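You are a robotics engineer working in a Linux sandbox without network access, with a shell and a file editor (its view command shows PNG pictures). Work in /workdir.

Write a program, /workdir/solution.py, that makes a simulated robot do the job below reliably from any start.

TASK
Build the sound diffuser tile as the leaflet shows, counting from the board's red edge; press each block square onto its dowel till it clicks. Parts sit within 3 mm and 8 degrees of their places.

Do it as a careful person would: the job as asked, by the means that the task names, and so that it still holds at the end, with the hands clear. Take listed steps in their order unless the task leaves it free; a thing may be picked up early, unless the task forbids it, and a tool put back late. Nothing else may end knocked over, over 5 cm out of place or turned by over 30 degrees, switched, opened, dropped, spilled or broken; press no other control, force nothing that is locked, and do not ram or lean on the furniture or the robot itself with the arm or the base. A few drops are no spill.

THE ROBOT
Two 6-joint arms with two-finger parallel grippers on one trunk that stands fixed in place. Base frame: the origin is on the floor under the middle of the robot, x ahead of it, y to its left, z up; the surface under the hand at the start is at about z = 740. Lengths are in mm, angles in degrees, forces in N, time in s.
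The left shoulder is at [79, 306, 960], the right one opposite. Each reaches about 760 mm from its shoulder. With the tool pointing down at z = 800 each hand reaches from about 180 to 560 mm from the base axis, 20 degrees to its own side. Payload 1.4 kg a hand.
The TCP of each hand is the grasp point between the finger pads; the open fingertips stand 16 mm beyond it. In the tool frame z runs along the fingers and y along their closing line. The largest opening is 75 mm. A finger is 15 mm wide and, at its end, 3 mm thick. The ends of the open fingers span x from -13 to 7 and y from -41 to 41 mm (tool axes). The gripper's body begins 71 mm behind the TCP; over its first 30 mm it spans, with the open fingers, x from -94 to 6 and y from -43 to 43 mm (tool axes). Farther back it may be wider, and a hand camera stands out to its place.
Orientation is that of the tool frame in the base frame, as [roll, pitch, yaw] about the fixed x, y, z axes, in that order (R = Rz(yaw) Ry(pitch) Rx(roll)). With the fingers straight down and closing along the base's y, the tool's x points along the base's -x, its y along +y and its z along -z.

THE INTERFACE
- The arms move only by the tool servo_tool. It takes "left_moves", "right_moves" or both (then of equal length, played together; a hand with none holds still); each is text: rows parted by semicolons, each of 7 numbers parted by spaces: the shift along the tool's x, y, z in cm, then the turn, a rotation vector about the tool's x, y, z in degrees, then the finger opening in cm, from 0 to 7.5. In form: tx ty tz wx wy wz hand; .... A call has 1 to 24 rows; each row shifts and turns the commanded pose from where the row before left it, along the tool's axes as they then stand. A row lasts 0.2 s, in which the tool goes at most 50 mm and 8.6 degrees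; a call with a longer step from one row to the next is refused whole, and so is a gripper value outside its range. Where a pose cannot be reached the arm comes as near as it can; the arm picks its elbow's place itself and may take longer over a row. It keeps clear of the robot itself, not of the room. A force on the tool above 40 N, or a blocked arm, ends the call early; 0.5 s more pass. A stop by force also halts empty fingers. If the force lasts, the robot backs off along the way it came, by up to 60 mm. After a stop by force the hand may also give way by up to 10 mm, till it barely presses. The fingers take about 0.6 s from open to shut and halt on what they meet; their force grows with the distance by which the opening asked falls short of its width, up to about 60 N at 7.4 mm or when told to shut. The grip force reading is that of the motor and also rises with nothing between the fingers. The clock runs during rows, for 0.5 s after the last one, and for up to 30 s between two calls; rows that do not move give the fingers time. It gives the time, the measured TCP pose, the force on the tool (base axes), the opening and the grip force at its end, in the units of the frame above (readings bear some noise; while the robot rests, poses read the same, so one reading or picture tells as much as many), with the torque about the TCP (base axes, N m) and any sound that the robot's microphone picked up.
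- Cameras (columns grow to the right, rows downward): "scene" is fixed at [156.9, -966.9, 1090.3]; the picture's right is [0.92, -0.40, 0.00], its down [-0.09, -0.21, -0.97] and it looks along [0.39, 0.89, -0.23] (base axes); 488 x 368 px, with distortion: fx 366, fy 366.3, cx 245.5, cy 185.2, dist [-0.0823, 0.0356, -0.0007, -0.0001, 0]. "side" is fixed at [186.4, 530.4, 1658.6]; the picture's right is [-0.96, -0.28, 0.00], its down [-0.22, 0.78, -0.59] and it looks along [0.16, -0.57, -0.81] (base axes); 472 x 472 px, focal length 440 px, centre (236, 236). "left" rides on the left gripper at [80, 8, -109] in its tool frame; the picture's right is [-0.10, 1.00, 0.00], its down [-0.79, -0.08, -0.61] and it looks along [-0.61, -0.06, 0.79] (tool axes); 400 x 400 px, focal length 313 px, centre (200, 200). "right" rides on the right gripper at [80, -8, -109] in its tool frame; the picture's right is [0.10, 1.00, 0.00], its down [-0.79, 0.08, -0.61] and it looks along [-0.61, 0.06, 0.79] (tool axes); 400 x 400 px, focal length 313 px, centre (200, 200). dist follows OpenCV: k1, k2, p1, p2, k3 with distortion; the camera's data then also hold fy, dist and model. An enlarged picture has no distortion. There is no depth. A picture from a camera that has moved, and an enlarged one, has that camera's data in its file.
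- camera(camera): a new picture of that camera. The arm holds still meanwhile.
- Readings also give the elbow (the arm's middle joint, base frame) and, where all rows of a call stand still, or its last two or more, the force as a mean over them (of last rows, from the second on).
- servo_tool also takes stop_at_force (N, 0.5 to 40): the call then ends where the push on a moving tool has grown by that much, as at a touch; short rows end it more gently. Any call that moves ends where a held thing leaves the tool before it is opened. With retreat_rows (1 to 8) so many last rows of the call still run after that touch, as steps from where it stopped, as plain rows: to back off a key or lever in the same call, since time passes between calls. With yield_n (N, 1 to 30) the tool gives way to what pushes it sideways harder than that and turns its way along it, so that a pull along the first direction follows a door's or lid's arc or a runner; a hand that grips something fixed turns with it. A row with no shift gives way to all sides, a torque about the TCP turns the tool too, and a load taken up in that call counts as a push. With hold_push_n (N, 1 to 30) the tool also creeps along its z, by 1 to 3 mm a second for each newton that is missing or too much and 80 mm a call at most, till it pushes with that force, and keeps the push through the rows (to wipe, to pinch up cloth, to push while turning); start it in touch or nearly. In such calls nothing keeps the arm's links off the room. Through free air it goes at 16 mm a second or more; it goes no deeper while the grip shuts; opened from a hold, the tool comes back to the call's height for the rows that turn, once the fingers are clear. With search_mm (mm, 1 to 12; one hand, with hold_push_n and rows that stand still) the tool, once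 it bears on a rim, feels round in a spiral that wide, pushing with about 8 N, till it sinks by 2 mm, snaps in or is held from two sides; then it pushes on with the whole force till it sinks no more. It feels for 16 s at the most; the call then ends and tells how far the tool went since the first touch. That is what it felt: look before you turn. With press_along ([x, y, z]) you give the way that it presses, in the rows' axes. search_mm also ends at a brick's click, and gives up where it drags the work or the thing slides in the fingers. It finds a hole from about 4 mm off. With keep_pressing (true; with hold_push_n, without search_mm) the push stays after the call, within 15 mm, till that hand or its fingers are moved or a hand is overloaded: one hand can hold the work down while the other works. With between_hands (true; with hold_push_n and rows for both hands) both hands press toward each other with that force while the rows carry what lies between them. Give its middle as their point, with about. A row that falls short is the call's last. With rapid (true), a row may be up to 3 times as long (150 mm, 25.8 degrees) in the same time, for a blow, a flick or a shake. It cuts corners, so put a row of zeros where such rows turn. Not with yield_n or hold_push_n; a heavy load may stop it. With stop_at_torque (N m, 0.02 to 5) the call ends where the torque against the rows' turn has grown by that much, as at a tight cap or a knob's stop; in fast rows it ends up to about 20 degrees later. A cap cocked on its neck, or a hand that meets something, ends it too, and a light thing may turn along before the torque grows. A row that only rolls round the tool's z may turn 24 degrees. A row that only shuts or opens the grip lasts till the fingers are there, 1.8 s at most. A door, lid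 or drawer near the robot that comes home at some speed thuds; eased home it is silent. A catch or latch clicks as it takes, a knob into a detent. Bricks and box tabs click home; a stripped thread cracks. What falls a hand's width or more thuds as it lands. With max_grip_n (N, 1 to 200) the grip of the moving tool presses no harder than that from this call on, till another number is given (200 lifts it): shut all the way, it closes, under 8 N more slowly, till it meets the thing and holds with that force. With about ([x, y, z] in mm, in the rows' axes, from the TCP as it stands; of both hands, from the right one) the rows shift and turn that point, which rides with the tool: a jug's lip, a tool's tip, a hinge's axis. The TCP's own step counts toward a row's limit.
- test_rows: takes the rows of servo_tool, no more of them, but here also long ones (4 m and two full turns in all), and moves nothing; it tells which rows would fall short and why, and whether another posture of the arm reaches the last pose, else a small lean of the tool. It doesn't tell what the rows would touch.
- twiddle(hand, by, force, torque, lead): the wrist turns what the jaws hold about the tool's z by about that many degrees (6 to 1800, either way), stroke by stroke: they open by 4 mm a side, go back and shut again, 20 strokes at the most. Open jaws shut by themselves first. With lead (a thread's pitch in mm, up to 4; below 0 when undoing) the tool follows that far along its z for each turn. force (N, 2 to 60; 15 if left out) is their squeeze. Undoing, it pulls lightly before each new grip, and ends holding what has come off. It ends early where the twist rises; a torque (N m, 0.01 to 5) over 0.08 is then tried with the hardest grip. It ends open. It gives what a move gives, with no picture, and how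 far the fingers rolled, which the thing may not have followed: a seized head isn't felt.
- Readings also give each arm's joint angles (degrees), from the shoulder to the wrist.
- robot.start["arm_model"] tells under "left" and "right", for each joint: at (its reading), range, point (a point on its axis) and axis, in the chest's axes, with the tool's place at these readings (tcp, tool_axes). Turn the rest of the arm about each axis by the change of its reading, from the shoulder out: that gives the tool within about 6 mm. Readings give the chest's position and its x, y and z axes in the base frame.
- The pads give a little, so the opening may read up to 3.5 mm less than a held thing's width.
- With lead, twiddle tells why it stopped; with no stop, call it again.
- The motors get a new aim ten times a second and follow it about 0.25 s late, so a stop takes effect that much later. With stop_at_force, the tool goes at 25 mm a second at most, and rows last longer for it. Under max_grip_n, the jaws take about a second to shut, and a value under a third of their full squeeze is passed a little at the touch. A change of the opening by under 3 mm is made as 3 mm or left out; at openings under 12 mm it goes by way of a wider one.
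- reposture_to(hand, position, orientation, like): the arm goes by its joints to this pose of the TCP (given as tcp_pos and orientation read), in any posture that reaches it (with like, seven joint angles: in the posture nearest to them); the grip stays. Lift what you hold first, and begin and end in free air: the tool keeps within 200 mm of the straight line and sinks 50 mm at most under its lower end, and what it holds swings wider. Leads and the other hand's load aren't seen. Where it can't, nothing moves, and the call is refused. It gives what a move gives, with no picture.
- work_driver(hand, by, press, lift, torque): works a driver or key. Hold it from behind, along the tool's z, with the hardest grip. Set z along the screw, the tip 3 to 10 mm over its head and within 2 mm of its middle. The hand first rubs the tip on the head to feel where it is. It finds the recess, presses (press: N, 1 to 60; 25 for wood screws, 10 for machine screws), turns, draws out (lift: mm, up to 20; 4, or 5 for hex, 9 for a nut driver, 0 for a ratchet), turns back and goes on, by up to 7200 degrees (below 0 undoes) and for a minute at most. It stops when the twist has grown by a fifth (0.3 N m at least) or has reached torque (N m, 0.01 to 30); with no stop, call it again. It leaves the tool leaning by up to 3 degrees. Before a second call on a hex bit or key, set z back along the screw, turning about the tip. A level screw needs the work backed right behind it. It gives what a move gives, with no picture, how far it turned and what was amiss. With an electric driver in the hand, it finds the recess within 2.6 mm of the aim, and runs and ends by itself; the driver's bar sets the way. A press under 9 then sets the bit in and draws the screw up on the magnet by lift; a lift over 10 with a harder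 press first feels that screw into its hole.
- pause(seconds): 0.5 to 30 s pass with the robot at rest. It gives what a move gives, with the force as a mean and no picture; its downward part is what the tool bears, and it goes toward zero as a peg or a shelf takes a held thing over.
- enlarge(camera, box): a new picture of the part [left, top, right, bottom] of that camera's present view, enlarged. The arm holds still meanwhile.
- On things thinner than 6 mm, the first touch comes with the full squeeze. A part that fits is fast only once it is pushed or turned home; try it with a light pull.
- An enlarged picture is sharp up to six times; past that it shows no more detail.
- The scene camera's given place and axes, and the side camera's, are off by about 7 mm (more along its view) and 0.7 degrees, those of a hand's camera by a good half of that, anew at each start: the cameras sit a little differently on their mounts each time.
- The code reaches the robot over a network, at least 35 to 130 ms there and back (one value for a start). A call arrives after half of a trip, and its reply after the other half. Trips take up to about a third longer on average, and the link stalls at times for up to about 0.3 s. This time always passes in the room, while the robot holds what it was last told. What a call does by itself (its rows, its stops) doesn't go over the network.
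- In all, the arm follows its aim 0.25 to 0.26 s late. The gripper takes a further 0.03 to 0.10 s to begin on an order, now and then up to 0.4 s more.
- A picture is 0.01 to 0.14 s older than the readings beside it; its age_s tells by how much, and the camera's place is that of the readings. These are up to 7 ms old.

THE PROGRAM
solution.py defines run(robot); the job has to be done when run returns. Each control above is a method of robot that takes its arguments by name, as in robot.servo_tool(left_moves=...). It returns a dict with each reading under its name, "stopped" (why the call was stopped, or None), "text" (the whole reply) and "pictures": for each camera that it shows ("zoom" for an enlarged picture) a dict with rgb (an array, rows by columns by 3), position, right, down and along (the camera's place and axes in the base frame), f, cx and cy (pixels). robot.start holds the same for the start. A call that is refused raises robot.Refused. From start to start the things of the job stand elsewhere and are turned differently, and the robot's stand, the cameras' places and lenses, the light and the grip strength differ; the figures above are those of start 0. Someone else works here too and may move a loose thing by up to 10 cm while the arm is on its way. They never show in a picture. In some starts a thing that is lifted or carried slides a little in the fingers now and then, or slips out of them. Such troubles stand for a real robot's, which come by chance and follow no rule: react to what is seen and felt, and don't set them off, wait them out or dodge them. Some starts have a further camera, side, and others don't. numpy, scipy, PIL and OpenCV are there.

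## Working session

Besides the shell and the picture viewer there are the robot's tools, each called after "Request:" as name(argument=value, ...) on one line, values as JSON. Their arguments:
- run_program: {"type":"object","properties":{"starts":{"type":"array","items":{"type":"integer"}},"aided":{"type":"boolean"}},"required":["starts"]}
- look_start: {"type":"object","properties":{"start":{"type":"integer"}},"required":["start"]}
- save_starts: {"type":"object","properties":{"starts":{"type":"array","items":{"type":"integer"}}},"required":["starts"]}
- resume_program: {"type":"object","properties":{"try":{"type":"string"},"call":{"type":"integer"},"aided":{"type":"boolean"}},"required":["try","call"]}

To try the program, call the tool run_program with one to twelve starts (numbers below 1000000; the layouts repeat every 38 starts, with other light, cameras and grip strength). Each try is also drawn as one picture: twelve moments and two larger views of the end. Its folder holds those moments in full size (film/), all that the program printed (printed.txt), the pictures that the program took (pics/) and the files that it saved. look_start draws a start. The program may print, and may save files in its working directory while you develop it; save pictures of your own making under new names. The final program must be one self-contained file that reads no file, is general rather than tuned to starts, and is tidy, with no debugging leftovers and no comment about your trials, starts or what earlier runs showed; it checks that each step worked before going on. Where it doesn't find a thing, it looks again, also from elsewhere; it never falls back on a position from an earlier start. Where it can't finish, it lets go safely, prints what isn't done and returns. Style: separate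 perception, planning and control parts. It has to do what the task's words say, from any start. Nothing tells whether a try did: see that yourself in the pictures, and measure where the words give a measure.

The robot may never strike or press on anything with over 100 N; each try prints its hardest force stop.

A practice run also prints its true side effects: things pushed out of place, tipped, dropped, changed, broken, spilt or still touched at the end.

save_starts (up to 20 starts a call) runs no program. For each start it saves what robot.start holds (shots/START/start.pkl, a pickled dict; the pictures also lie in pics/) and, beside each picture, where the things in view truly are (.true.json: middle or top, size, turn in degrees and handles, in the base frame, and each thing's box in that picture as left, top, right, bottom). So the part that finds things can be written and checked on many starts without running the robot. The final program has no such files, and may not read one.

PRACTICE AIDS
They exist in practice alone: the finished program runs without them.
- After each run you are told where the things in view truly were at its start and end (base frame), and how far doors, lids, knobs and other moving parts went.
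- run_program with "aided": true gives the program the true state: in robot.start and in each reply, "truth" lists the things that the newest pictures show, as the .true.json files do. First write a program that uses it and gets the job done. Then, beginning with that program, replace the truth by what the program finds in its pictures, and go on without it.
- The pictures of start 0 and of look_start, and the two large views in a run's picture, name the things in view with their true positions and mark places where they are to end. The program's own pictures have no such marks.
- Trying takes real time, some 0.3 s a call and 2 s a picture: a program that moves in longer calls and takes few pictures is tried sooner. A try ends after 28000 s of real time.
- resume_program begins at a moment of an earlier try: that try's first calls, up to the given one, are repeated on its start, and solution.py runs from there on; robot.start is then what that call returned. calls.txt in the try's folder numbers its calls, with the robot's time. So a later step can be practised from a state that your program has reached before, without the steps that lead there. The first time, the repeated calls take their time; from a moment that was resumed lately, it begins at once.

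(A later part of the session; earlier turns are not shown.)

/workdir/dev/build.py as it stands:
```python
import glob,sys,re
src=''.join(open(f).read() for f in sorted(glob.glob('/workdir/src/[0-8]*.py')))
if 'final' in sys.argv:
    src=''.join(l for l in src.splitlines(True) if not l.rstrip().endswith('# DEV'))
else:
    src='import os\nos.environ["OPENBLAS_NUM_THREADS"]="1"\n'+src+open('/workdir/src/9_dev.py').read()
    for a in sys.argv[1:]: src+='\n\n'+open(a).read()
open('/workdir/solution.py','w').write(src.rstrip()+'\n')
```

```bash
cd /workdir && wc -l src/*.py && cat src/0_base.py src/4_control.py
```

```text
   246 src/0_base.py
   612 src/1_view.py
   291 src/2_find.py
   459 src/3_planning.py
   153 src/4_control.py
   519 src/5_job.py
    90 src/9_dev.py
  2370 total
"""Build the sound diffuser tile: read the leaflet, then press every block onto its dowel.

The parts, in order: geometry, robot model, perception, planning, control, the job.
Lengths are in mm, angles in radians unless a name or a comment says degrees.
"""
import functools
import itertools
from collections import Counter, namedtuple

import cv2
import numpy as np
from scipy.spatial.transform import Rotation

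TABLE_Z = 740.0
BLOCK_WIDTH = 38.0
BLOCK_HEIGHTS = {"beige": 30.0, "orange": 55.0, "purple": 80.0, "grey": 105.0}  # leaflet's order
BOARD_SIZE = (200.0, 200.0, 20.0)  # the red edge lies at the board's +y
RED_WIDTH = 13.4
PITCH = 40.0
DOWEL_RADIUS, DOWEL_HEIGHT = 4.0, 12.0
CELLS = list(itertools.product(range(4), range(4)))  # (row from the red edge, column)
LEAFLET_SIZE = (420.0, 297.0, 4.0)
LEAFLET_LEAN = np.radians(30.0)
PLAN_MIDDLE, PLAN_SCALE = (127.5, -85.5), 0.52  # the leaflet's view "from above"


# ======================================================================================
# Geometry
# ======================================================================================

def rot_x(angle):
    c, s = np.cos(angle), np.sin(angle)
    return np.array([[1.0, 0, 0], [0, c, -s], [0, s, c]])


def rot_y(angle):
    c, s = np.cos(angle), np.sin(angle)
    return np.array([[c, 0, s], [0, 1.0, 0], [-s, 0, c]])


def rot_z(angle):
    c, s = np.cos(angle), np.sin(angle)
    return np.array([[c, -s, 0], [s, c, 0], [0, 0, 1.0]])


def make_pose(position=(0, 0, 0), rotation=None):
    pose = np.eye(4)
    pose[:3, 3] = position
    if rotation is not None:
        pose[:3, :3] = rotation
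    return pose


def inverse(pose):
    back = pose[:3, :3].T
    return make_pose(-back @ pose[:3, 3], back)


def from_step(step):
    """The pose given by a shift and a rotation vector."""
    return make_pose(step[:3], cv2.Rodrigues(np.array(step[3:6], float))[0])


def to_step(pose):
    return np.r_[pose[:3, 3], Rotation.from_matrix(pose[:3, :3]).as_rotvec()]


def shifted(pose, shift):
    return make_pose(pose[:3, 3] + shift, pose[:3, :3])


def raised(pose, height):
    return shifted(pose, (0, 0, height))


def transform(pose, points):
    return np.asarray(points, float) @ pose[:3, :3].T + pose[:3, 3]


def adjoint(pose):
    """Carries a small motion given in the pose's own axes over to the base frame."""
    result = np.zeros((6, 6))
    result[:3, :3] = result[3:, 3:] = pose[:3, :3]
    result[:3, 3:] = np.cross(pose[:3, 3], pose[:3, :3].T).T
    return result


def unit(vectors):
    return vectors / np.maximum(np.linalg.norm(vectors, axis=-1, keepdims=True), 1e-9)


def spread(mm, degrees):
    """Standard deviations of a pose, each given as one number or per axis."""
    return np.r_[np.broadcast_to(mm, 3), np.radians(np.broadcast_to(degrees, 3))]


def box_corners(size):
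    return np.array(list(itertools.product((-0.5, 0.5), repeat=3))) * size


def cell_point(cell, height=0.0):
    """The middle of a cell, so high over the board's top, in the board's axes."""
    row, column = cell
    return np.array([(column - 1.5) * PITCH, (1.5 - row) * PITCH, BOARD_SIZE[2] / 2 + height])


# ======================================================================================
# Robot model
# ======================================================================================

SIDES = {"left": 1.0, "right": -1.0}
TOOL_DOWN = np.diag([-1.0, 1.0, -1.0])
# Joint angles count from the posture with the upper arm upright and the tool straight down.
# The elbow is kept well short of straight, where the arm strays from its readings.
JOINT_LOW = np.radians([-147, -87, -58, -177, -87, -117])
JOINT_HIGH = np.radians([147, 117, 84, -3, 87, 117])
JOINT_STIFFNESS = np.array([80.0, 80.0, 80.0, 10.0, 10.0, 10.0]) * 1000  # N mm per radian
UPPER_ARM, FOREARM, WRIST_DROP = 264.0, (245.0, 0.0, 60.0), 74.0
WRIST_IN_TOOL = np.array([-44.0, 0.0, -166.3])
ELBOW_BEND = np.arctan2(FOREARM[0], FOREARM[2])  # from straight, at a joint angle of zero
FULL_OPENING = 75.0
FINGER_FRONT = 6.5
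# A finger's cross sections in the tool frame: z, rear x, inner and outer y beyond the pad.
FINGER_SECTIONS = np.array([(16.0, -6.5, 0.0, 2.5), (-10.5, -28.0, 0.7, 7.3),
                            (-36.0, -54.0, 2.4, 17.9), (-52.0, -94.0, 4.0, 24.5),
                            (-72.0, -94.0, 4.0, 24.5)])


def finger_corners(sign, opening, section):
    z, rear, inner, outer = section
    return np.array([(x, sign * (opening / 2 + y), z) for x, y in
                     ((FINGER_FRONT, inner), (FINGER_FRONT, outer), (rear, outer), (rear, inner))])


def tool_rotation(yaw, tilt):
    """Fingers leaning by tilt toward the direction yaw; the closing line stays level."""
    return rot_z(yaw) @ rot_y(-tilt) @ TOOL_DOWN


def read_tool_pose(reply, side):
    rotation = Rotation.from_euler("xyz", reply[side + "_orientation"], degrees=True)
    return make_pose(reply[side + "_tcp_pos"], rotation.as_matrix())


def read_camera_pose(picture):
    u, _, v = np.linalg.svd(np.array([picture["right"], picture["down"], picture["along"]]).T)
    return make_pose(picture["position"], u @ v)


class ArmModel:
    """An arm's kinematics, and the errors between its readings and where it truly is.

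    The errors are joint offsets, the place of the arm's foot, the camera's seat on the
    tool and the play of the joints, six numbers each. The scene's filter estimates them.
    """
    OFFSETS, FOOT, SEAT, PLAY = (slice(i, i + 6) for i in range(0, 24, 6))
    PRIOR = np.r_[np.radians([0.7, 0.8, 0.8, 3, 3, 3]), spread([12, 6, 4], 0.7), spread(4.5, 0.35),
                  np.radians([0.06, 0.08, 0.1, 0.17, 0.17, 0.13])]

    def __init__(self, side, start):
        self.side, self.sign = side, SIDES[side]
        self.foot = make_pose((60.0, 300.0 * self.sign, round(start["chest position"][2])))
        self.mount = (inverse(read_tool_pose(start, side))
                      @ read_camera_pose(start["pictures"][side]))
        self.errors = np.zeros(24)
        self.neutral = None

    def links(self, joints):
        """The frames of the six joints and of the tool."""
        steps = (((0, 0, 0), rot_z(joints[0])), ((20, 0, 0), rot_y(joints[1])),
                 ((0, 0, UPPER_ARM), rot_y(joints[2])), (FOREARM, rot_y(joints[3])),
                 ((0, 0, -WRIST_DROP), rot_x(joints[4])), ((0, 0, 0), rot_z(joints[5])),
                 (WRIST_IN_TOOL, TOOL_DOWN))
        frames = [self.foot]
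        for position, rotation in steps:
            frames.append(frames[-1] @ make_pose(position, rotation))
        return frames[1:]

    def solve(self, pose, least_bend=0.0):
        """The joint angles at which the readings give this pose, or the nearest ones."""
        wrist = transform(pose, WRIST_IN_TOOL) - self.foot[:3, 3]
        swing = np.arctan2(wrist[1], wrist[0])
        m = rot_z(-swing) @ pose[:3, :3] @ TOOL_DOWN
        pitch = np.arctan2(m[0, 2], m[2, 2])
        out = np.hypot(wrist[0], wrist[1]) - 20 + WRIST_DROP * np.sin(pitch)
        up = wrist[2] + WRIST_DROP * np.cos(pitch)
        fore = np.hypot(FOREARM[0], FOREARM[2])
        cosine = (out ** 2 + up ** 2 - UPPER_ARM ** 2 - fore ** 2) / (2 * UPPER_ARM * fore)
        bend = max(np.arccos(min(1.0, max(-1.0, cosine))), least_bend)
        shoulder = np.arctan2(out, up) - np.arctan2(fore * np.sin(bend),
                                                    UPPER_ARM + fore * np.cos(bend))
        elbow = bend - ELBOW_BEND
        return np.array([swing, shoulder, elbow, pitch - shoulder - elbow,
                         np.arcsin(min(1.0, max(-1.0, -m[1, 2]))), np.arctan2(m[1, 0], m[1, 1])])

    @staticmethod
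    def reserve(joints):
        """How far the posture is from the joints' ends, in degrees; the elbow's count half."""
        return np.degrees(min(np.min((joints - JOINT_LOW) * (1, 1, 0.5, 1, 1, 1)),
                              np.min(JOINT_HIGH - joints)))

    def reaches(self, true_pose, reserve=0.1):
        return self.reserve(self.joints_for(true_pose)) >= reserve

    def _foot_error(self):
        error = from_step(self.errors[self.FOOT])
        error[:3, 3] += self.foot[:3, 3] - error[:3, :3] @ self.foot[:3, 3]
        return error

    def true_links(self, joints):
        error = self._foot_error()
        return [error @ frame for frame in
                self.links(joints + self.errors[self.OFFSETS] + self.errors[self.PLAY])]

    def true_tool(self, joints):
        return self.true_links(joints)[-1]

    def true_mount(self):
        return from_step(self.errors[self.SEAT]) @ self.mount

    def joints_for(self, true_pose):
        """The joint readings at which the tool truly has this pose, or is stretched toward it."""
        offsets = self.errors[self.OFFSETS] + self.errors[self.PLAY]
        least_bend = ELBOW_BEND + JOINT_LOW[2] + offsets[2]
        return self.solve(inverse(self._foot_error()) @ true_pose, least_bend) - offsets

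    def joint_motions(self, joints):
        """Columns: the motion of the tool, in the base frame, per radian of each joint."""
        frames = self.true_links(joints)
        axes = np.array([frame[:3, axis] for frame, axis in zip(frames, (2, 1, 1, 1, 0, 2))])
        return np.c_[np.cross([frame[:3, 3] for frame in frames[:6]], axes), axes].T

    def error_motions(self, joints):
        """How the tool and the camera move with each of the errors."""
        by_joint = self.joint_motions(joints)
        tool = np.c_[by_joint, adjoint(self.foot), np.zeros((6, 6)), by_joint]
        camera = tool.copy()
        camera[:, self.SEAT] = adjoint(self.true_tool(joints))
        return tool, camera

    def lead(self, joints, point, force):
        """How far the soft joints' aims must lead for the tool to exert a force at a point."""
        wrench = np.r_[force, np.cross(point, force)]
        return wrench @ self.joint_motions(joints) / JOINT_STIFFNESS


# ======================================================================================
# Control
# ======================================================================================

MOST_ROWS = 24
DITHER = np.radians([0.6, -0.8, 0.8, 1.5, 1.5, 1.5])  # a little over the joints' dead bands
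TREMBLE = DITHER * [[1], [-1]]
JIGGLE = np.r_[TREMBLE, TREMBLE * (-1, 1, 1, 1, -1, -1)]
FLEX = 0.17  # mm per newton that the arm bends unread


class Setback(Exception):
    """A step went wrong; the job looks again and goes on from what it finds."""


def dithered(postures, shares, pattern=TREMBLE):
    """The postures with a shake laid over them, which keeps friction from holding joints back."""
    return [joints + share * shake
            for joints, share, shake in zip(postures, shares, itertools.cycle(pattern))]


class Hand:
    """Moves one arm along postures, and keeps its readings."""

    def __init__(self, robot, arm):
        self.robot, self.arm, self.side = robot, arm, arm.side
        self.reply = robot.start
        self.aim, self.opening = self.joints, FULL_OPENING
        self.clicks = 0  # heard while this hand moved, less the pops of blocks that came off again

    @property
    def joints(self):
        return self.arm.solve(read_tool_pose(self.reply, self.side))

    @property
    def tool(self):
        return self.arm.true_tool(self.joints)

    @property
    def width(self):
        return self.reply[self.side + "_grip_width"]

    @property
    def holding(self):
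        return self.opening == 0 and self.width > 20

    def picture(self):
        picture = self.robot.camera(camera=self.side)["pictures"][self.side]
        return View(self.arm, picture, self.width)

    def anchor(self):
        """Make the present pose the commanded one, from which rows count. In free air only."""
        self.aim = self.joints
        try:
            self.reply = self.robot.reposture_to(
                hand=self.side, position=list(self.reply[self.side + "_tcp_pos"]),
                orientation=list(self.reply[self.side + "_orientation"]))
        except self.robot.Refused:
            self.reply = self.robot.pause(seconds=0.5)

    def play(self, way, opening=None, pace=45.0, may_stop=False):
        """Pass through the postures, one to a row unless that would be more than pace mm."""
        loaded = self.holding and not opening
        self.opening = self.opening if opening is None else opening
        postures = self.paced(np.clip(way, JOINT_LOW, JOINT_HIGH), pace)
        for first in range(0, len(postures), MOST_ROWS):
            part = [self.aim, *postures[first:first + MOST_ROWS]]
            poses = [self.arm.links(joints)[-1] for joints in part]
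            steps = [to_step(inverse(a) @ b) for a, b in zip(poses, poses[1:])]
            rows = [(*step[:3] / 10, *np.degrees(step[3:]), self.opening / 10) for step in steps]
            text = ";".join(" ".join(f"{value:.5f}" for value in row) for row in rows)
            try:
                self.reply = self.robot.servo_tool(**{self.side + "_moves": text})
            except self.robot.Refused as refusal:
                raise Setback(f"a move of the {self.side} arm was refused") from refusal
            self.aim = self.joints if "now the measured" in self.reply["text"] else part[-1]
            for line in self.reply["text"].splitlines():
                if line.startswith("heard"):
                    self.clicks += line.count("snap") + line.count("click") - line.count("pop")
            if "out of reach" in self.reply["text"] or "short by" in self.reply["text"]:
                self.aim = self.joints
                raise Setback(f"the {self.side} arm fell short of its aim")
            if loaded and not self.holding:
                raise Setback(f"the block slipped from the {self.side} hand")
            if self.reply["stopped"] and may_stop:
                return
            if self.reply["stopped"]:
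                raise Setback(f"the {self.side} arm was {self.reply['stopped']}")

    def paced(self, way, pace):
        """The way from the present aim, cut into rows of at most pace mm."""
        postures, last = [], self.aim
        for goal in way:
            poses = [self.arm.links(joints)[-1] for joints in np.linspace(last, goal, 7)]
            steps = np.array([to_step(inverse(a) @ b) for a, b in zip(poses, poses[1:])])
            count = 6 * max(np.linalg.norm(steps[:, :3], axis=1).max() / pace,
                            np.linalg.norm(steps[:, 3:], axis=1).max() / np.radians(7.5))
            postures += list(np.linspace(last, goal, int(count) + 2)[1:])
            last = goal
        return postures

    def travel(self, way, opening=None):
        """Follow a way of postures and come to rest at its end."""
        postures = [self.aim] + self.paced(way, 38.0)
        easing = [0.3 * postures[-2] + 0.7 * postures[-1]]
        self.play(postures[1:-1] + easing + [way[-1]] * 2, opening)

    def line(self, start, goal, pace):
        """Postures, after the start, that take the tool straight to the goal pose."""
        shift = start[:3, 3] - goal[:3, 3]
        count = int(np.linalg.norm(shift) / pace) + 1
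        return [self.arm.joints_for(shifted(goal, shift * (1 - index / count)))
                for index in range(1, count + 1)]

    def slide(self, goal, pace=15.0, shake=0.0, opening=None):
        """Move the tool in a straight line."""
        postures = self.paced(self.line(self.arm.true_tool(self.aim), goal, pace), 2 * pace)
        if shake:
            shares = [shake] * len(postures) + [0.6 * shake, 0.3 * shake, 0.0]
            postures = dithered(postures + [self.arm.joints_for(goal)] * 3, shares)
        self.play(postures, opening)

    def settle(self, goal, point, tolerance):
        """Bring a point of the tool frame to rest over its place at the goal pose."""
        correction = np.zeros(3)
        for attempt in range(7):
            miss = transform(self.tool, point) - transform(goal, point)
            if max(np.hypot(*miss[:2]), 0.7 * abs(miss[2])) < tolerance * (1 + (attempt / 5) ** 2):
                log("   settle", attempt, miss)  # DEV
                return
            if np.linalg.norm(miss) > 16:
                break
            correction -= (0.4 if attempt else 0.25) * miss
            joints = self.arm.joints_for(shifted(goal, correction))
            self.play(dithered([joints] * 6, (1.0, 0.85, 0.65, 0.45, 0.2, 0.0)))
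        log("NOTE settle", attempt, miss)  # DEV
        raise Setback(f"the {self.side} hand doesn't come to its aim")

    def pushing(self, pose, force):
        """The aim at which the tool, stopped at this pose, pushes down with that force."""
        joints = self.arm.joints_for(raised(pose, -FLEX * force))
        return joints + self.arm.lead(joints, transform(pose, GRIP_POINT), force * DOWN)

    def push(self, pose, forces, shake):
        """Bear down on what stops the tool at this pose, with one force to a row, jiggling."""
        shares = [shake] * (len(forces) - 1) + [0.0]
        self.play(dithered([self.pushing(pose, force) for force in forces], shares, JIGGLE),
                  may_stop=True)

    def set_fingers(self, opening):
        self.play([self.aim] * 2, opening)
```

```bash
cd /workdir && cat src/5_job.py
```

```text
class Rig:
    """Takes either hand to postures and viewpoints; only one is over the table at a time."""

    def __init__(self, robot, scene):
        self.scene, self.planner = scene, Planner(scene)
        self.hands = {arm: Hand(robot, arm) for arm in scene.arms.values()}

    @staticmethod
    def rest_posture(arm):
        return arm.solve(make_pose((200, 490 * arm.sign, 1000), tool_rotation(0.7 * arm.sign, 0.0)))

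    def move(self, arm, joints, opening=None):
        hand = self.hands[arm]
        way = self.planner.route(arm, hand.aim, joints, max(hand.opening, opening or 0))
        if way is None:
            raise Setback(f"no free way for the {arm.side} arm")
        hand.travel(way, opening)

    def park(self, arm):
        if np.max(abs(self.hands[arm].aim - self.rest_posture(arm))) > 0.05:
            self.move(arm, self.rest_posture(arm))

    def go(self, arm, joints, opening=None):
        for other in self.hands:
            if other is not arm:
                self.park(other)
        self.move(arm, joints, opening)

    def rise(self, arm):
        hand = self.hands[arm]
        tool = arm.true_tool(hand.aim)
        hand.slide(raised(tool, self.planner.free_height(arm, tool, hand.opening)))

    def go_above(self, arm, tool, opening=None):
        height = self.planner.free_height(arm, tool, opening or self.hands[arm].opening)
        self.go(arm, arm.joints_for(raised(tool, height)), opening)

    def nearest_arm(self, point):
        return min(self.hands, key=lambda arm: np.hypot(*(point[:2] - arm.foot[:2, 3])))

    def look(self, arm, target, distance, turn, tilt):
        """A view of the target, or None. Turn and tilt are wishes, in degrees; the turn counts
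        from the way that leads from the arm's foot to the target."""
        yaw = bearing(arm, target) + np.radians(turn)
        opening = None if self.scene.load(arm) else FULL_OPENING
        joints = self.planner.viewpoint(arm, target, distance, yaw, np.radians(tilt))
        if joints is None:
            return None
        self.go(arm, joints, opening)
        return self.hands[arm].picture()


# ======================================================================================
# The job
# ======================================================================================

class Unfinished(Exception):
    """The job can't be taken any further."""


class Surveyor:
    """Looks round till the board, the leaflet and the blocks are known."""

    def __init__(self, rig):
        self.rig, self.scene = rig, rig.scene
        self.hints = []  # where blocks that have gone missing were last known to be
        self.ghosts = []  # places at which a closer look showed no block

    def survey(self):
        self.scene.clear()
        views = []
        for arm in self.rig.hands:
            views += self.calibrate(arm)
        self.read_leaflet(views)
        for arm in reversed(self.rig.hands):
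            views += self.sweep(arm, 0.0)
        for view in views:
            self.scene.observe(view)
        find_blocks(self.scene, views)
        for view in views:
            self.scene.observe(view)
            dump("survey", self.scene, view)  # DEV

    def locate_board(self, arm):
        """A view in which the arm's camera is matched to the board."""
        scene = self.scene
        for x, y in ((430, -30), (380, 60), (380, -140), (500, 0), (450, -200), (450, 160)):
            middle = scene.board.local[:2, 3] + (x - 430, y + 30) if scene.board else (x, y)
            view = self.rig.look(arm, np.r_[middle, TABLE_Z], 440, 15 * arm.sign, 5)
            seen = find_board([view]) if view else None
            if seen is None:
                continue
            fresh = scene.board is None
            if fresh:
                scene.board = Board(seen)
                scene.add(scene.board)
                scene.doubt_slide(scene.board, 40.0, 8.0)
            if match_board(scene, view):
                return view
            dump("noboard", self.scene, view)  # DEV
            if fresh:
                scene.remove(scene.board)
                scene.board = None
        raise Setback("the board wasn't found")

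    def calibrate(self, arm):
        """Learn the arm's errors from views of the board in differing postures."""
        views = [self.locate_board(arm)]
        for distance, turn, tilt in ((350, 40, 10), (280, 65, 0), (300, -15, 0), (300, 25, 25),
                                     (380, 0, 10), (330, 50, 15), (260, 20, 5)):
            view = self.rig.look(arm, self.scene.board.local[:3, 3], distance, turn * arm.sign, tilt)
            if view and match_board(self.scene, view):
                views.append(view)
            if len(views) == 5:
                return views
        raise Setback(f"the {arm.side} camera's pictures don't match the board")

    def read_leaflet(self, views):
        scene, looks = self.scene, []
        for aside in (-120, -40, -200, 60, 160):
            target = scene.board.local[:3, 3] + (170, aside, 40)
            arm = self.rig.nearest_arm(target)
            view = self.rig.look(arm, target, 330, -np.degrees(bearing(arm, target)), 30)
            if view is None:
                continue
            looks.append(view)
            for other in views + looks:
                scene.observe(other)
            pose = find_leaflet(looks, scene.board)
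            dowels = find_dowels(scene, views + looks)
            if pose is None or dowels is None:
                continue
            scene.leaflet, scene.board.dowels = Leaflet(pose), dowels
            scene.add(scene.leaflet)
            scene.doubt_slide(scene.leaflet, 10.0, 5.0)
            scene.doubt(scene.leaflet, spread(3.0, 0.3))
            for other in [view] + views + looks:
                scene.fit(other)
            scene.plan = read_plan(scene, looks)
            log("plan", scene.plan and "".join(scene.plan.get(c, "-")[0] for c in CELLS), scene.leaflet.local[:3, 3])  # DEV
            if scene.plan:
                views += looks
                return
            scene.remove(scene.leaflet)
            scene.leaflet = None
        raise Setback("the leaflet couldn't be read")

    def sweep(self, arm, turn):
        """Views that cover the arm's side of the table round the board."""
        views = []
        for ahead, aside in ((200, 280), (100, 170), (30, 310), (-60, 200), (-140, 290), (-150, 60)):
            target = self.scene.board.local[:3, 3] + (ahead, aside * arm.sign, 20)
            view = self.rig.look(arm, target, 370, turn, 0)
            if view:
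                self.scene.observe(view, fingers=True)
                views.append(view)
        return views

    def study(self, arm, target, distance, turn=0.0, tilt=5.0):
        """Look at the target and update the scene; returns the sightings."""
        view = self.rig.look(arm, target, distance, turn, tilt)
        return self.take_in(view) if view else {}

    def take_in(self, view):
        """Update the scene from a view; returns the sightings."""
        scene, load = self.scene, self.scene.load(view.arm)
        dump("before", self.scene, view)  # DEV
        sightings = scene.observe(view)
        dump("after", self.scene, view, sightings)  # DEV
        if load and not sightings.get(load, UNSEEN).good and find_load(scene, view):
            raise Setback(f"the {load} has slid in the fingers")
        for block in scene.loose:
            if block.tumbled and sightings.get(block, UNSEEN).good and find_hole(scene, view, block):
                raise Setback(f"the {block} has its hole at the other end")
        return sightings

    def confirm(self, block):
        """Make sure, by views of its own, that a loose block is where it is thought to be."""
        place = block.local[:3, 3]
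        for turn in (0, 50, -50):
            sighting = self.study(self.rig.nearest_arm(place), place, 280, turn).get(block, UNSEEN)
            if sighting.good:
                return
            if sighting.bad:
                break
        self.ghosts.append(place)
        self.forget(block, place)
        raise Setback(f"the {block} isn't where it was")

    def forget(self, block, place):
        self.hints.append(np.r_[place[:2], TABLE_Z + 20])
        self.scene.remove(block)

    def find_missing(self):
        """Look for the blocks whose places are unknown: round the hints, then everywhere."""
        scene, views = self.scene, []
        for (turn, tilt), hint in itertools.product(((0, 0), (50, 10), (-50, 10), (0, -25)), self.hints):
            view = self.rig.look(self.rig.nearest_arm(hint), hint, 400, turn, tilt)
            if view:
                scene.observe(view)
                views.append(view)
                dump("hint", self.scene, view)  # DEV
        for turn in (None, 30, -30):
            for arm in self.rig.hands if turn else ():
                views += self.sweep(arm, turn)
            find_blocks(scene, views, () if self.hints else self.ghosts, bool(self.hints))
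            if scene.complete:
                self.hints = []
                return


class Mounting:
    """Brings a held block down between its neighbours, onto its dowel and home."""
    HOVER = 7.0

    def __init__(self, surveyor, transfer):
        self.surveyor, self.scene = surveyor, surveyor.scene
        self.block, self.cell = transfer.block, transfer.cell
        self.hand = surveyor.rig.hands[transfer.put.arm]
        self.seat = inverse(self.scene.board.local) @ transfer.target
        self.lean = np.zeros(3)  # a turn of the aim that makes up for the arm's giving way

    def tool(self, shift=(0.0, 0.0, 0.0)):
        """The tool's pose with the block so far from its seat, in the board's axes."""
        return self.scene.board.local @ shifted(self.seat, shift) @ inverse(self.block.local)

    @property
    def foot(self):
        return transform(self.block.local, (0, 0, -self.block.size[2] / 2))

    @property
    def height(self):
        return transform(self.hand.tool, self.foot)[2] - transform(self.tool(), self.foot)[2]

    def carry_out(self):
        """Ends with the block clicked home and let go."""
        clicks = self.hand.clicks
        for gate in entry_gates(self.scene, self.cell):
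            if not any(self.pass_edges(gate) for _ in range(4)):
                raise Setback(f"the {self.block} didn't pass its neighbours")
        if not any(self.thread(aside) for aside in ((0, 0), (0, 0), (2, 0), (-1, 2), (-1, -2))):
            raise Setback(f"the {self.block} didn't go onto its dowel")
        for force in PRESS_FORCES:
            rest = self.press(force)
            if self.hand.clicks > clicks:
                self.let_go(rest)
                if self.hand.clicks > clicks:
                    return
                self.hand.set_fingers(0.0)
            self.hand.play([self.hand.pushing(rest, 1.0)], pace=12.0, may_stop=True)
            self.sight()
            self.lean += to_step(inverse(rest) @ self.tool())[3:]
        raise Setback(f"the {self.block} didn't click")

    def sight(self):
        """Measure anew how the block sits in the fingers and where the board is; returns whether
        the picture fits."""
        self.scene.doubt(self.block, spread(1.0, 1.5))
        self.scene.doubt_slide(self.scene.board, 1.0, 0.4)
        sightings = self.surveyor.take_in(self.hand.picture())
        tile = tile_sighting(self.scene.board, sightings)
        log("   sight", transform(self.hand.tool, self.foot) - transform(self.tool(), self.foot), "tile %d %.2f" % (tile.marks, tile.edges))  # DEV
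        return not sightings.get(self.block, UNSEEN).bad and (tile.marks < 30 or tile.edges > 0.45)

    def hover(self, gate):
        self.hand.slide(raised(self.tool(gate), self.HOVER), 10.0, 0.7)
        if not self.sight():
            raise Setback(f"the held {self.block} or the board isn't where it was")
        if self.height < gate[2] + self.HOVER / 2:
            self.hand.slide(raised(self.tool(gate), self.HOVER), 10.0, 0.7)
        self.hand.settle(raised(self.tool(gate), self.HOVER), self.foot, 1.4)

    def pass_edges(self, gate):
        self.hover(gate)
        self.hand.slide(raised(self.tool(gate), -7.0), 2.5, 0.7)
        log("   gate", gate, transform(self.hand.tool, self.foot) - transform(self.tool(gate), self.foot))  # DEV
        return self.height < gate[2] - 3

    def thread(self, aside):
        """Let the hole feel its way onto the dowel under a light, growing push."""
        gate = np.r_[aside, DOWEL_HEIGHT - 1]
        self.hover(gate)
        self.hand.slide(self.tool(gate), 2.0, 0.6)
        for forces in (np.linspace(1, 4, 13), np.linspace(4, 10, 13)):
            self.hand.push(self.tool(gate), forces, 0.8)
            log("   thread", forces[-1], transform(self.hand.tool, self.foot) - transform(self.tool(), self.foot))  # DEV
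            if self.height < DOWEL_HEIGHT / 2:
                return True
        return False

    def press(self, force):
        """Press the block down; returns the tool's pose there, as it would be without the push."""
        pivot = make_pose(self.foot)
        aim = self.tool() @ pivot @ from_step(np.r_[0, 0, 0, self.lean]) @ inverse(pivot)
        self.hand.push(aim, [0.4 * force, 0.6 * force, 0.8 * force] + [force] * 6, 0.5)
        log("   pressed", force, self.hand.clicks, self.hand.reply[self.hand.side + "_contact_force"], np.degrees(to_step(inverse(self.tool()) @ self.hand.tool)[3:]))  # DEV
        return raised(self.hand.tool, -self.height)

    def let_go(self, rest):
        """Open while still pushing a little: a light pull would take the block off again."""
        self.hand.play([self.hand.pushing(rest, 7.0)], pace=12.0, may_stop=True)
        self.hand.play([self.hand.pushing(rest, force) for force in (6, 5, 3, 1, 0)], OPENING)


class Builder:
    """Carries the blocks to the board in the leaflet's order."""
    MOST_SETBACKS, MOST_STEPS = 40, 160

    def __init__(self, rig):
        self.rig, self.scene, self.planner = rig, rig.scene, rig.planner
        self.surveyor = Surveyor(rig)
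        self.sequencer = self.transfer = self.last_take = None
        self.failures = 0  # of the present transfer

    def open_cells(self):
        filled = {block.cell for block in self.scene.blocks}
        return [cell for cell in self.scene.plan or CELLS if cell not in filled]

    def build(self):
        setbacks, upset = 0, True
        for _ in range(self.MOST_STEPS):
            try:
                if upset:
                    self.recover()
                    upset = False
                if not self.open_cells():
                    self.check_tile()
                    return
                self.take_step()
            except Setback as setback:
                print(f"Trying again: {setback}.")
                log("SETBACK", clock(), REC.n, setback)  # DEV
                setbacks, upset = setbacks + 1, True
                setbacks += 2  # DEV
                if setbacks > self.MOST_SETBACKS:
                    break
        raise Unfinished("too many steps went wrong")

    def take_step(self):
        """Survey the table, deliver the block that is held, or else pick up the next one."""
        held = [block for block in self.scene.blocks if block not in self.scene.resting]
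        if self.sequencer is None:
            self.surveyor.survey()
            self.sequencer = Sequencer(self.scene, self.planner)
        elif held:
            self.deliver(held[0])
        else:
            self.transfer = None
            if not self.scene.complete:
                self.surveyor.find_missing()
            self.transfer, self.failures = self.choose_transfer(), 0
            self.pick(self.transfer.block, self.transfer.take)

    def choose_transfer(self):
        cells = self.open_cells()
        kind = min((self.scene.plan[cell] for cell in cells), key=BLOCK_HEIGHTS.get)
        transfer = self.sequencer.next_transfer(
            kind, [cell for cell in cells if self.scene.plan[cell] == kind])
        if transfer is None:
            dump("stuck", self.scene, self.rig.hands[self.scene.arms["left"]].picture())  # DEV
            for block in self.scene.loose:
                self.surveyor.confirm(block)
            raise Unfinished(f"no {kind} block can be brought to the board")
        log("TRANSFER", clock(), REC.n, transfer.block, transfer.block.local[:2, 3], transfer.take.arm.side, np.degrees(heading(transfer.take.tool)), transfer.cell or transfer.target[:2, 3], np.degrees(heading(transfer.put.tool)))  # DEV
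        return transfer

    def inspect(self, grip, target, distance):
        """Look at the target with the tool headed much as for the grip."""
        yaw, tilt = np.degrees(heading(grip.tool))
        return self.surveyor.study(grip.arm, target, distance,
                                   yaw - np.degrees(bearing(grip.arm, target)), np.clip(tilt, 0, 30))

    def pick(self, block, grip):
        arm, hand = grip.arm, self.rig.hands[grip.arm]
        hold = inverse(block.local) @ grip.tool
        sightings = self.inspect(grip, block.local[:3, 3], 240)
        for other in self.scene.loose:
            sighting = sightings.get(other, UNSEEN)
            if sighting.bad or (other is block and not sighting.good):
                self.surveyor.confirm(other)
        self.rig.go_above(arm, self.free_grip(block, hold, grip), grip.opening)
        hover = raised(block.local @ hold, 42.0)
        hand.slide(hover, 25.0, 0.5)
        hand.settle(hover, GRIP_POINT, 6.0)
        if self.surveyor.take_in(hand.picture()).get(block, UNSEEN).doubtful:
            raise Setback(f"the {block} isn't under the fingers")
        tool = self.free_grip(block, hold, grip)
        hand.slide(tool, 12.0, 0.7)
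        hand.settle(tool, GRIP_POINT, 2.0)
        hand.set_fingers(0.0)
        if not hand.holding:
            raise Setback(f"the fingers missed the {block}")
        self.last_take = grip._replace(tool=tool)
        self.scene.assign(block, arm, squared_in_fingers(inverse(hand.tool) @ block.local))
        self.scene.doubt(block, spread(1.0, 1.5))
        self.rig.rise(arm)

    def free_grip(self, block, hold, grip):
        """The tool's pose for this hold of the block as last seen, provided there is room."""
        tool = block.local @ hold
        gaps = self.planner.room((block, "unknown")).gaps(placed_shape(tool, hand_shape(grip.opening)))
        if gaps.min() < LEAST_GAP - 2 or not grip.arm.reaches(tool):
            raise Setback(f"the {block} needs another grip")
        return tool

    def deliver(self, block):
        planned = self.transfer if self.failures < 4 else self.sequencer.delivery(block, None)
        if planned is None or self.failures > 8:
            raise Unfinished(f"the held {block} can't be put down")
        self.check_destination(planned)
        self.transfer = self.sequencer.delivery(block, planned)
        if self.transfer is None:
            raise Unfinished(f"there is no place for the held {block}")
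        if self.transfer.cell:
            self.mount(self.transfer)
        else:
            self.set_down(self.transfer)

    def check_destination(self, transfer):
        """Look at the held block and at where it is to go."""
        block, board = transfer.block, self.scene.board
        for distance in (250, 320, 380):
            target = board.seat(transfer.cell, block.kind) if transfer.cell else transfer.target
            self.scene.doubt(block, spread(1.0, 1.5))
            sightings = self.inspect(transfer.put, np.r_[target[:2, 3], TABLE_Z + 20], distance)
            tile = tile_sighting(board, sightings)
            log("   destination tile %d %.2f" % (tile.marks, tile.edges))  # DEV
            if transfer.cell and tile.edges < 0.6:
                self.scene.doubt_slide(board, 60.0, 15.0)
                self.surveyor.locate_board(block.carrier)
            elif sightings.get(block, UNSEEN).good:
                return
        if transfer.cell:
            raise Setback(f"the held {block} and its place aren't seen clearly")

    def mount(self, transfer):
        block, arm = transfer.block, transfer.put.arm
        self.rig.go_above(arm, transfer.put.tool)
        mounting = Mounting(self.surveyor, transfer)
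        mounting.carry_out()
        log("   HOME")  # DEV
        self.scene.assign(block, self.scene.board, mounting.seat)
        self.scene.doubt_slide(block, 0.3, 1.0)
        self.scene.doubt_slide(self.scene.board, 1.5, 0.5)
        block.cell = transfer.cell
        self.sequencer.setbacks.clear()
        self.rig.rise(arm)

    def set_down(self, transfer):
        block, (arm, tool) = transfer.block, transfer.put[:2]
        hand = self.rig.hands[arm]
        self.rig.go_above(arm, tool)
        hand.slide(raised(tool, 6.0), 10.0, 0.5)
        hand.settle(raised(tool, 6.0), GRIP_POINT, 3.0)
        hand.slide(raised(tool, -2.0), 3.0, 0.5)
        hand.set_fingers(min(FULL_OPENING, hand.width + 17))
        self.scene.assign(block, None, resting_pose(hand.tool @ block.local, block.size))
        self.scene.doubt_slide(block, 1.5, 3.0)
        block.detours += 1
        self.rig.rise(arm)

    def check_tile(self):
        """Look at the finished tile: every block has to show at its seat."""
        middle = self.scene.board.local[:3, 3] + (0, 0, 50)
        unseen = set(self.scene.blocks)
        for turn, arm in itertools.product((0, 40), self.rig.hands):
            sightings = self.surveyor.study(arm, middle, 330, turn * arm.sign, -10.0)
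            log("NOTE final", arm.side, tile_sighting(self.scene.board, sightings), [(b.cell, s) for b, s in sightings.items() if s.bad and isinstance(b, Block)])  # DEV
            unseen = {block for block in unseen if sightings.get(block, UNSEEN).bad}
            if not unseen and tile_sighting(self.scene.board, sightings).edges > 0.6:
                return
        raise Unfinished("every block clicked, but the pictures of the tile don't match the leaflet")

    def recover(self):
        """Bring both hands into free air, and the scene into line with what they hold."""
        self.failures += 1
        if self.transfer:
            arm, tool = self.transfer.put[:2]
            self.sequencer.setbacks.update((self.transfer.block, self.transfer.cell,
                                            (arm, round(np.degrees(heading(tool)[1])))))
        for arm, hand in self.rig.hands.items():
            block = self.scene.load(arm)
            if block and not hand.holding:
                self.surveyor.forget(block, hand.tool[:3, 3])
            if hand.opening == 0 and not self.scene.load(arm):
                hand.set_fingers(OPENING)
            self.rig.rise(arm)
            hand.anchor()

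    def withdraw(self):
        """Put down what is still held and take both hands out of the way."""
        for _ in range(3):
            try:
                self.recover()
                for block in filter(None, map(self.scene.load, self.rig.hands)):
                    self.let_down(block)
                for arm in self.rig.hands:
                    self.rig.park(arm)
                return
            except Setback as setback:
                print(f"While withdrawing: {setback}.")

    def let_down(self, block):
        """Set the held block on a free spot, or else back where it was taken from."""
        self.set_down(self.sequencer.delivery(block, None)
                      or Transfer(block, None, self.last_take, None, None))


def run(robot):
    robot = Recorder(robot)  # DEV
    builder = Builder(Rig(robot, Scene(robot.start)))
    try:
        builder.build()
        print("The tile is built: every block clicked onto its dowel.")
    except Unfinished as reason:
        cells = ", ".join(f"row {row + 1} column {column + 1}" for row, column in builder.open_cells())
        print(f"Not finished: {reason}. Without a block, counting from the red edge: {cells or 'none'}.")
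    finally:
        builder.withdraw()
```

```bash
cd /workdir && python3 dev/build.py && wc -l solution.py && cat src/9_dev.py && cat dev/rep.py
```

```text
2372 solution.py


import pickle, time
np.set_printoptions(precision=1, suppress=True, linewidth=200)
cv2.setNumThreads(1)
REC=None
import builtins
def log(*a):
    if REC: builtins.print(*a,file=REC.file,flush=True)
    else: builtins.print(*a,flush=True)
def print(*a,**k):
    if REC and str(a[0]).startswith('Trying'): return
    builtins.print(*a,**k)
def clock(): return REC.clock if REC else 0
class Recorder:
    def __init__(s,robot):
        global REC; REC=s
        s.robot=robot; s.start=robot.start; s.Refused=robot.Refused; s.file=open('log.txt','w'); s.clock=0; s.n=0; s.k=0; s.pics={}; s.last=None
        os.makedirs('dump',exist_ok=True)
    known=None; tcp=[]; held=[]
    def monitor(s,r):
        if 'left_tcp_pos' in r: s.held=s.tcp; s.tcp=[np.array(r[k+'_tcp_pos']) for k in SIDES if 20<r[k+'_grip_width']<50]
        T=r.get('truth') or []
        if s.known is None: s.known=list(s.start.get('truth') or [])
        for t in T:
            c=np.array(t['centre'])
            if any(k['name']==t['name'] and np.linalg.norm(c-k['centre'])<3.5 and abs(k['tilt']-t['tilt'])<4 for k in s.known): continue
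            s.known.append(t)
            if not any(np.linalg.norm(c-p)<60 for p in s.tcp+s.held) or 'board' in t['name']: log('MOVED',s.n,s.clock,t['name'],t['centre'],t['yaw'],t['tilt'])
    def __getattr__(s,name):
        def call(**kw):
            s.n+=1
            try: r=getattr(s.robot,name)(**kw)
            except s.Refused as e: log('!! refused',s.n,name,e); raise
            s.clock=r.get('clock',s.clock)
            s.reply=r; s.monitor(r)
            if name=='camera': s.last=r
            else:
                extra=[l for l in r['text'].split('\n') if l and l!='heard: snap' and not l.startswith(('left_','right_','left joints','right joints','chest','clock','stops so far','head pan'))]
                if extra or r['stopped']: log('!!',s.n,s.clock,r['stopped'],extra)
            return r
        return call
def truth_of(b,view):
    P=b.pose(view.tool); T=[t for t in view.truth or [] if t['name'].startswith(b.kind if isinstance(b,Block) else 'dowel')]
    return min(T,key=lambda t:np.linalg.norm(t['centre']-P[:3,3])) if T else None
def state(scene):
    nm=lambda c: None if c is None else 'board' if c is scene.board else c.side
    return dict(cov=scene.covariance.copy(),plan=scene.plan,dowels=scene.board and scene.board.dowels,arms={k:(a.errors.copy(),a.neutral,a.mount) for k,a in scene.arms.items()},
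        bodies=[(getattr(b,'kind',type(b).__name__),b.local,nm(b.carrier),b.slot,getattr(b,'cell',None)) for b in scene.bodies])
def load_dump(path):
    d=pickle.load(open(path,'rb')); S=d['state']; sc=Scene(pickle.load(open('/workdir/shots/0/start.pkl','rb')))
    sc.covariance=S['cov']; sc.plan=S['plan']
    for k,a in sc.arms.items(): a.errors,a.neutral,a.mount=S['arms'][k]
    for kind,local,c,slot,cell in S['bodies']:
        if kind=='Board': b=sc.board=Board(local); b.dowels=S['dowels']
        elif kind=='Leaflet': b=sc.leaflet=Leaflet(local)
        else: b=Block(kind,local); b.cell=cell
        b.slot=slot; b.carrier=sc.board if c=='board' else sc.arms.get(c); sc.bodies.append(b)
    v=View(sc.arms[d['side']],d['picture'],d['opening']); v.truth=d['truth']; v.tool,v.camera=d['poses']
    return sc,v
def dump(tag,scene,view,sightings=None):
    if not REC: return
    L=scene.load(view.arm)
    if L and tag=='before': REC.grip=L.local
    if L and tag=='after':
        d=to_step(inverse(REC.grip)@L.local)
        if np.linalg.norm(d[:3])>2.5 or np.linalg.norm(d[3:])>.04: log('SLID',REC.k,REC.n,d[:3],np.degrees(d[3:]))
    if tag!='after':
        REC.k+=1
        pickle.dump(dict(state=state(scene),picture=view.picture,side=view.arm.side,opening=view.opening,truth=view.truth,poses=(view.tool,view.camera)),open('dump/%03d_%s.pkl'%(REC.k,tag),'wb'))
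    for b,s in (sightings or {}).items():
        if s.doubtful:
            t=truth_of(b,view) if not isinstance(b,Leaflet) else None
            log('   see',REC.k,'call',REC.n,'BAD' if s.bad else 'ok' if s.good else 'weak',getattr(b,'kind',type(b).__name__),'held' if isinstance(b.carrier,ArmModel) else getattr(b,'cell',''),b.pose(view.tool)[:3,3],s.area,'%.2f'%s.colour,s.marks,'%.2f'%s.edges,t and (t['centre'],t['tilt']))

def overlay(scene, view, scale=1):
    im=cv2.resize(view.rgb[...,::-1].astype(np.uint8),None,fx=scale,fy=scale,interpolation=cv2.INTER_CUBIC)
    b=scene.present(view)
    m=EdgeMatch(view,b,b,view.opening>70) if b else None
    if m and len(m.point):
        m.search(2*m.slack)
        for p,ok in zip(m.pixel,(m.weight>0)&(abs(m.misses())<m.slack)):
            cv2.circle(im,tuple(np.rint(((p+.5)*scale-.5)*16).astype(int).tolist()),16,(0,255,0) if ok else (255,0,255),-1,cv2.LINE_AA,4)
    return im
PAL=np.array([(120,200,230),(0,120,255),(200,0,150),(50,50,50),(0,0,220),(0,160,0),(255,255,255)],np.float32)
def classes(view): return (view.colours@PAL*(0.5+0.5*view.free[...,None])).astype(np.uint8)
def sheet(ims,cols,name='/workdir/view/a.png'):
    ims=list(ims)
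    while len(ims)%cols: ims.append(ims[0]*0)
    cv2.imwrite(name,np.vstack([np.hstack(ims[i:i+cols]) for i in range(0,len(ims),cols)]))
import sys,glob,re
for d in sorted(glob.glob('/workdir/runs/%s_*'%sys.argv[1])):
    L=open(d+'/log.txt').read().split('\n'); n=lambda k: sum(k in l for l in L)
    print(d.split('/')[-1],[l[5:21] for l in L if l.startswith('plan')],'transfers',n('TRANSFER'),'home',n('HOME'),'gates',n('   gate'),'stuck',sum(float(l.split()[-1].strip(']') or l.split()[-2])>-3 for l in L if l.startswith('   gate')),'thread',n('thread 4'),n('thread 10'),'press',n('pressed'),'doubt',n('   see'))
    E=[re.sub(r' +',' ',l).replace('[ ','[').replace('.0,',',')[:150] for l in L if l.startswith(('MOVED','SETBACK','!!','SLID','NOCLICK','NOTE'))]
    for l in E[:int(sys.argv[2]) if len(sys.argv)>2 else 10]: print('    ',l)
```

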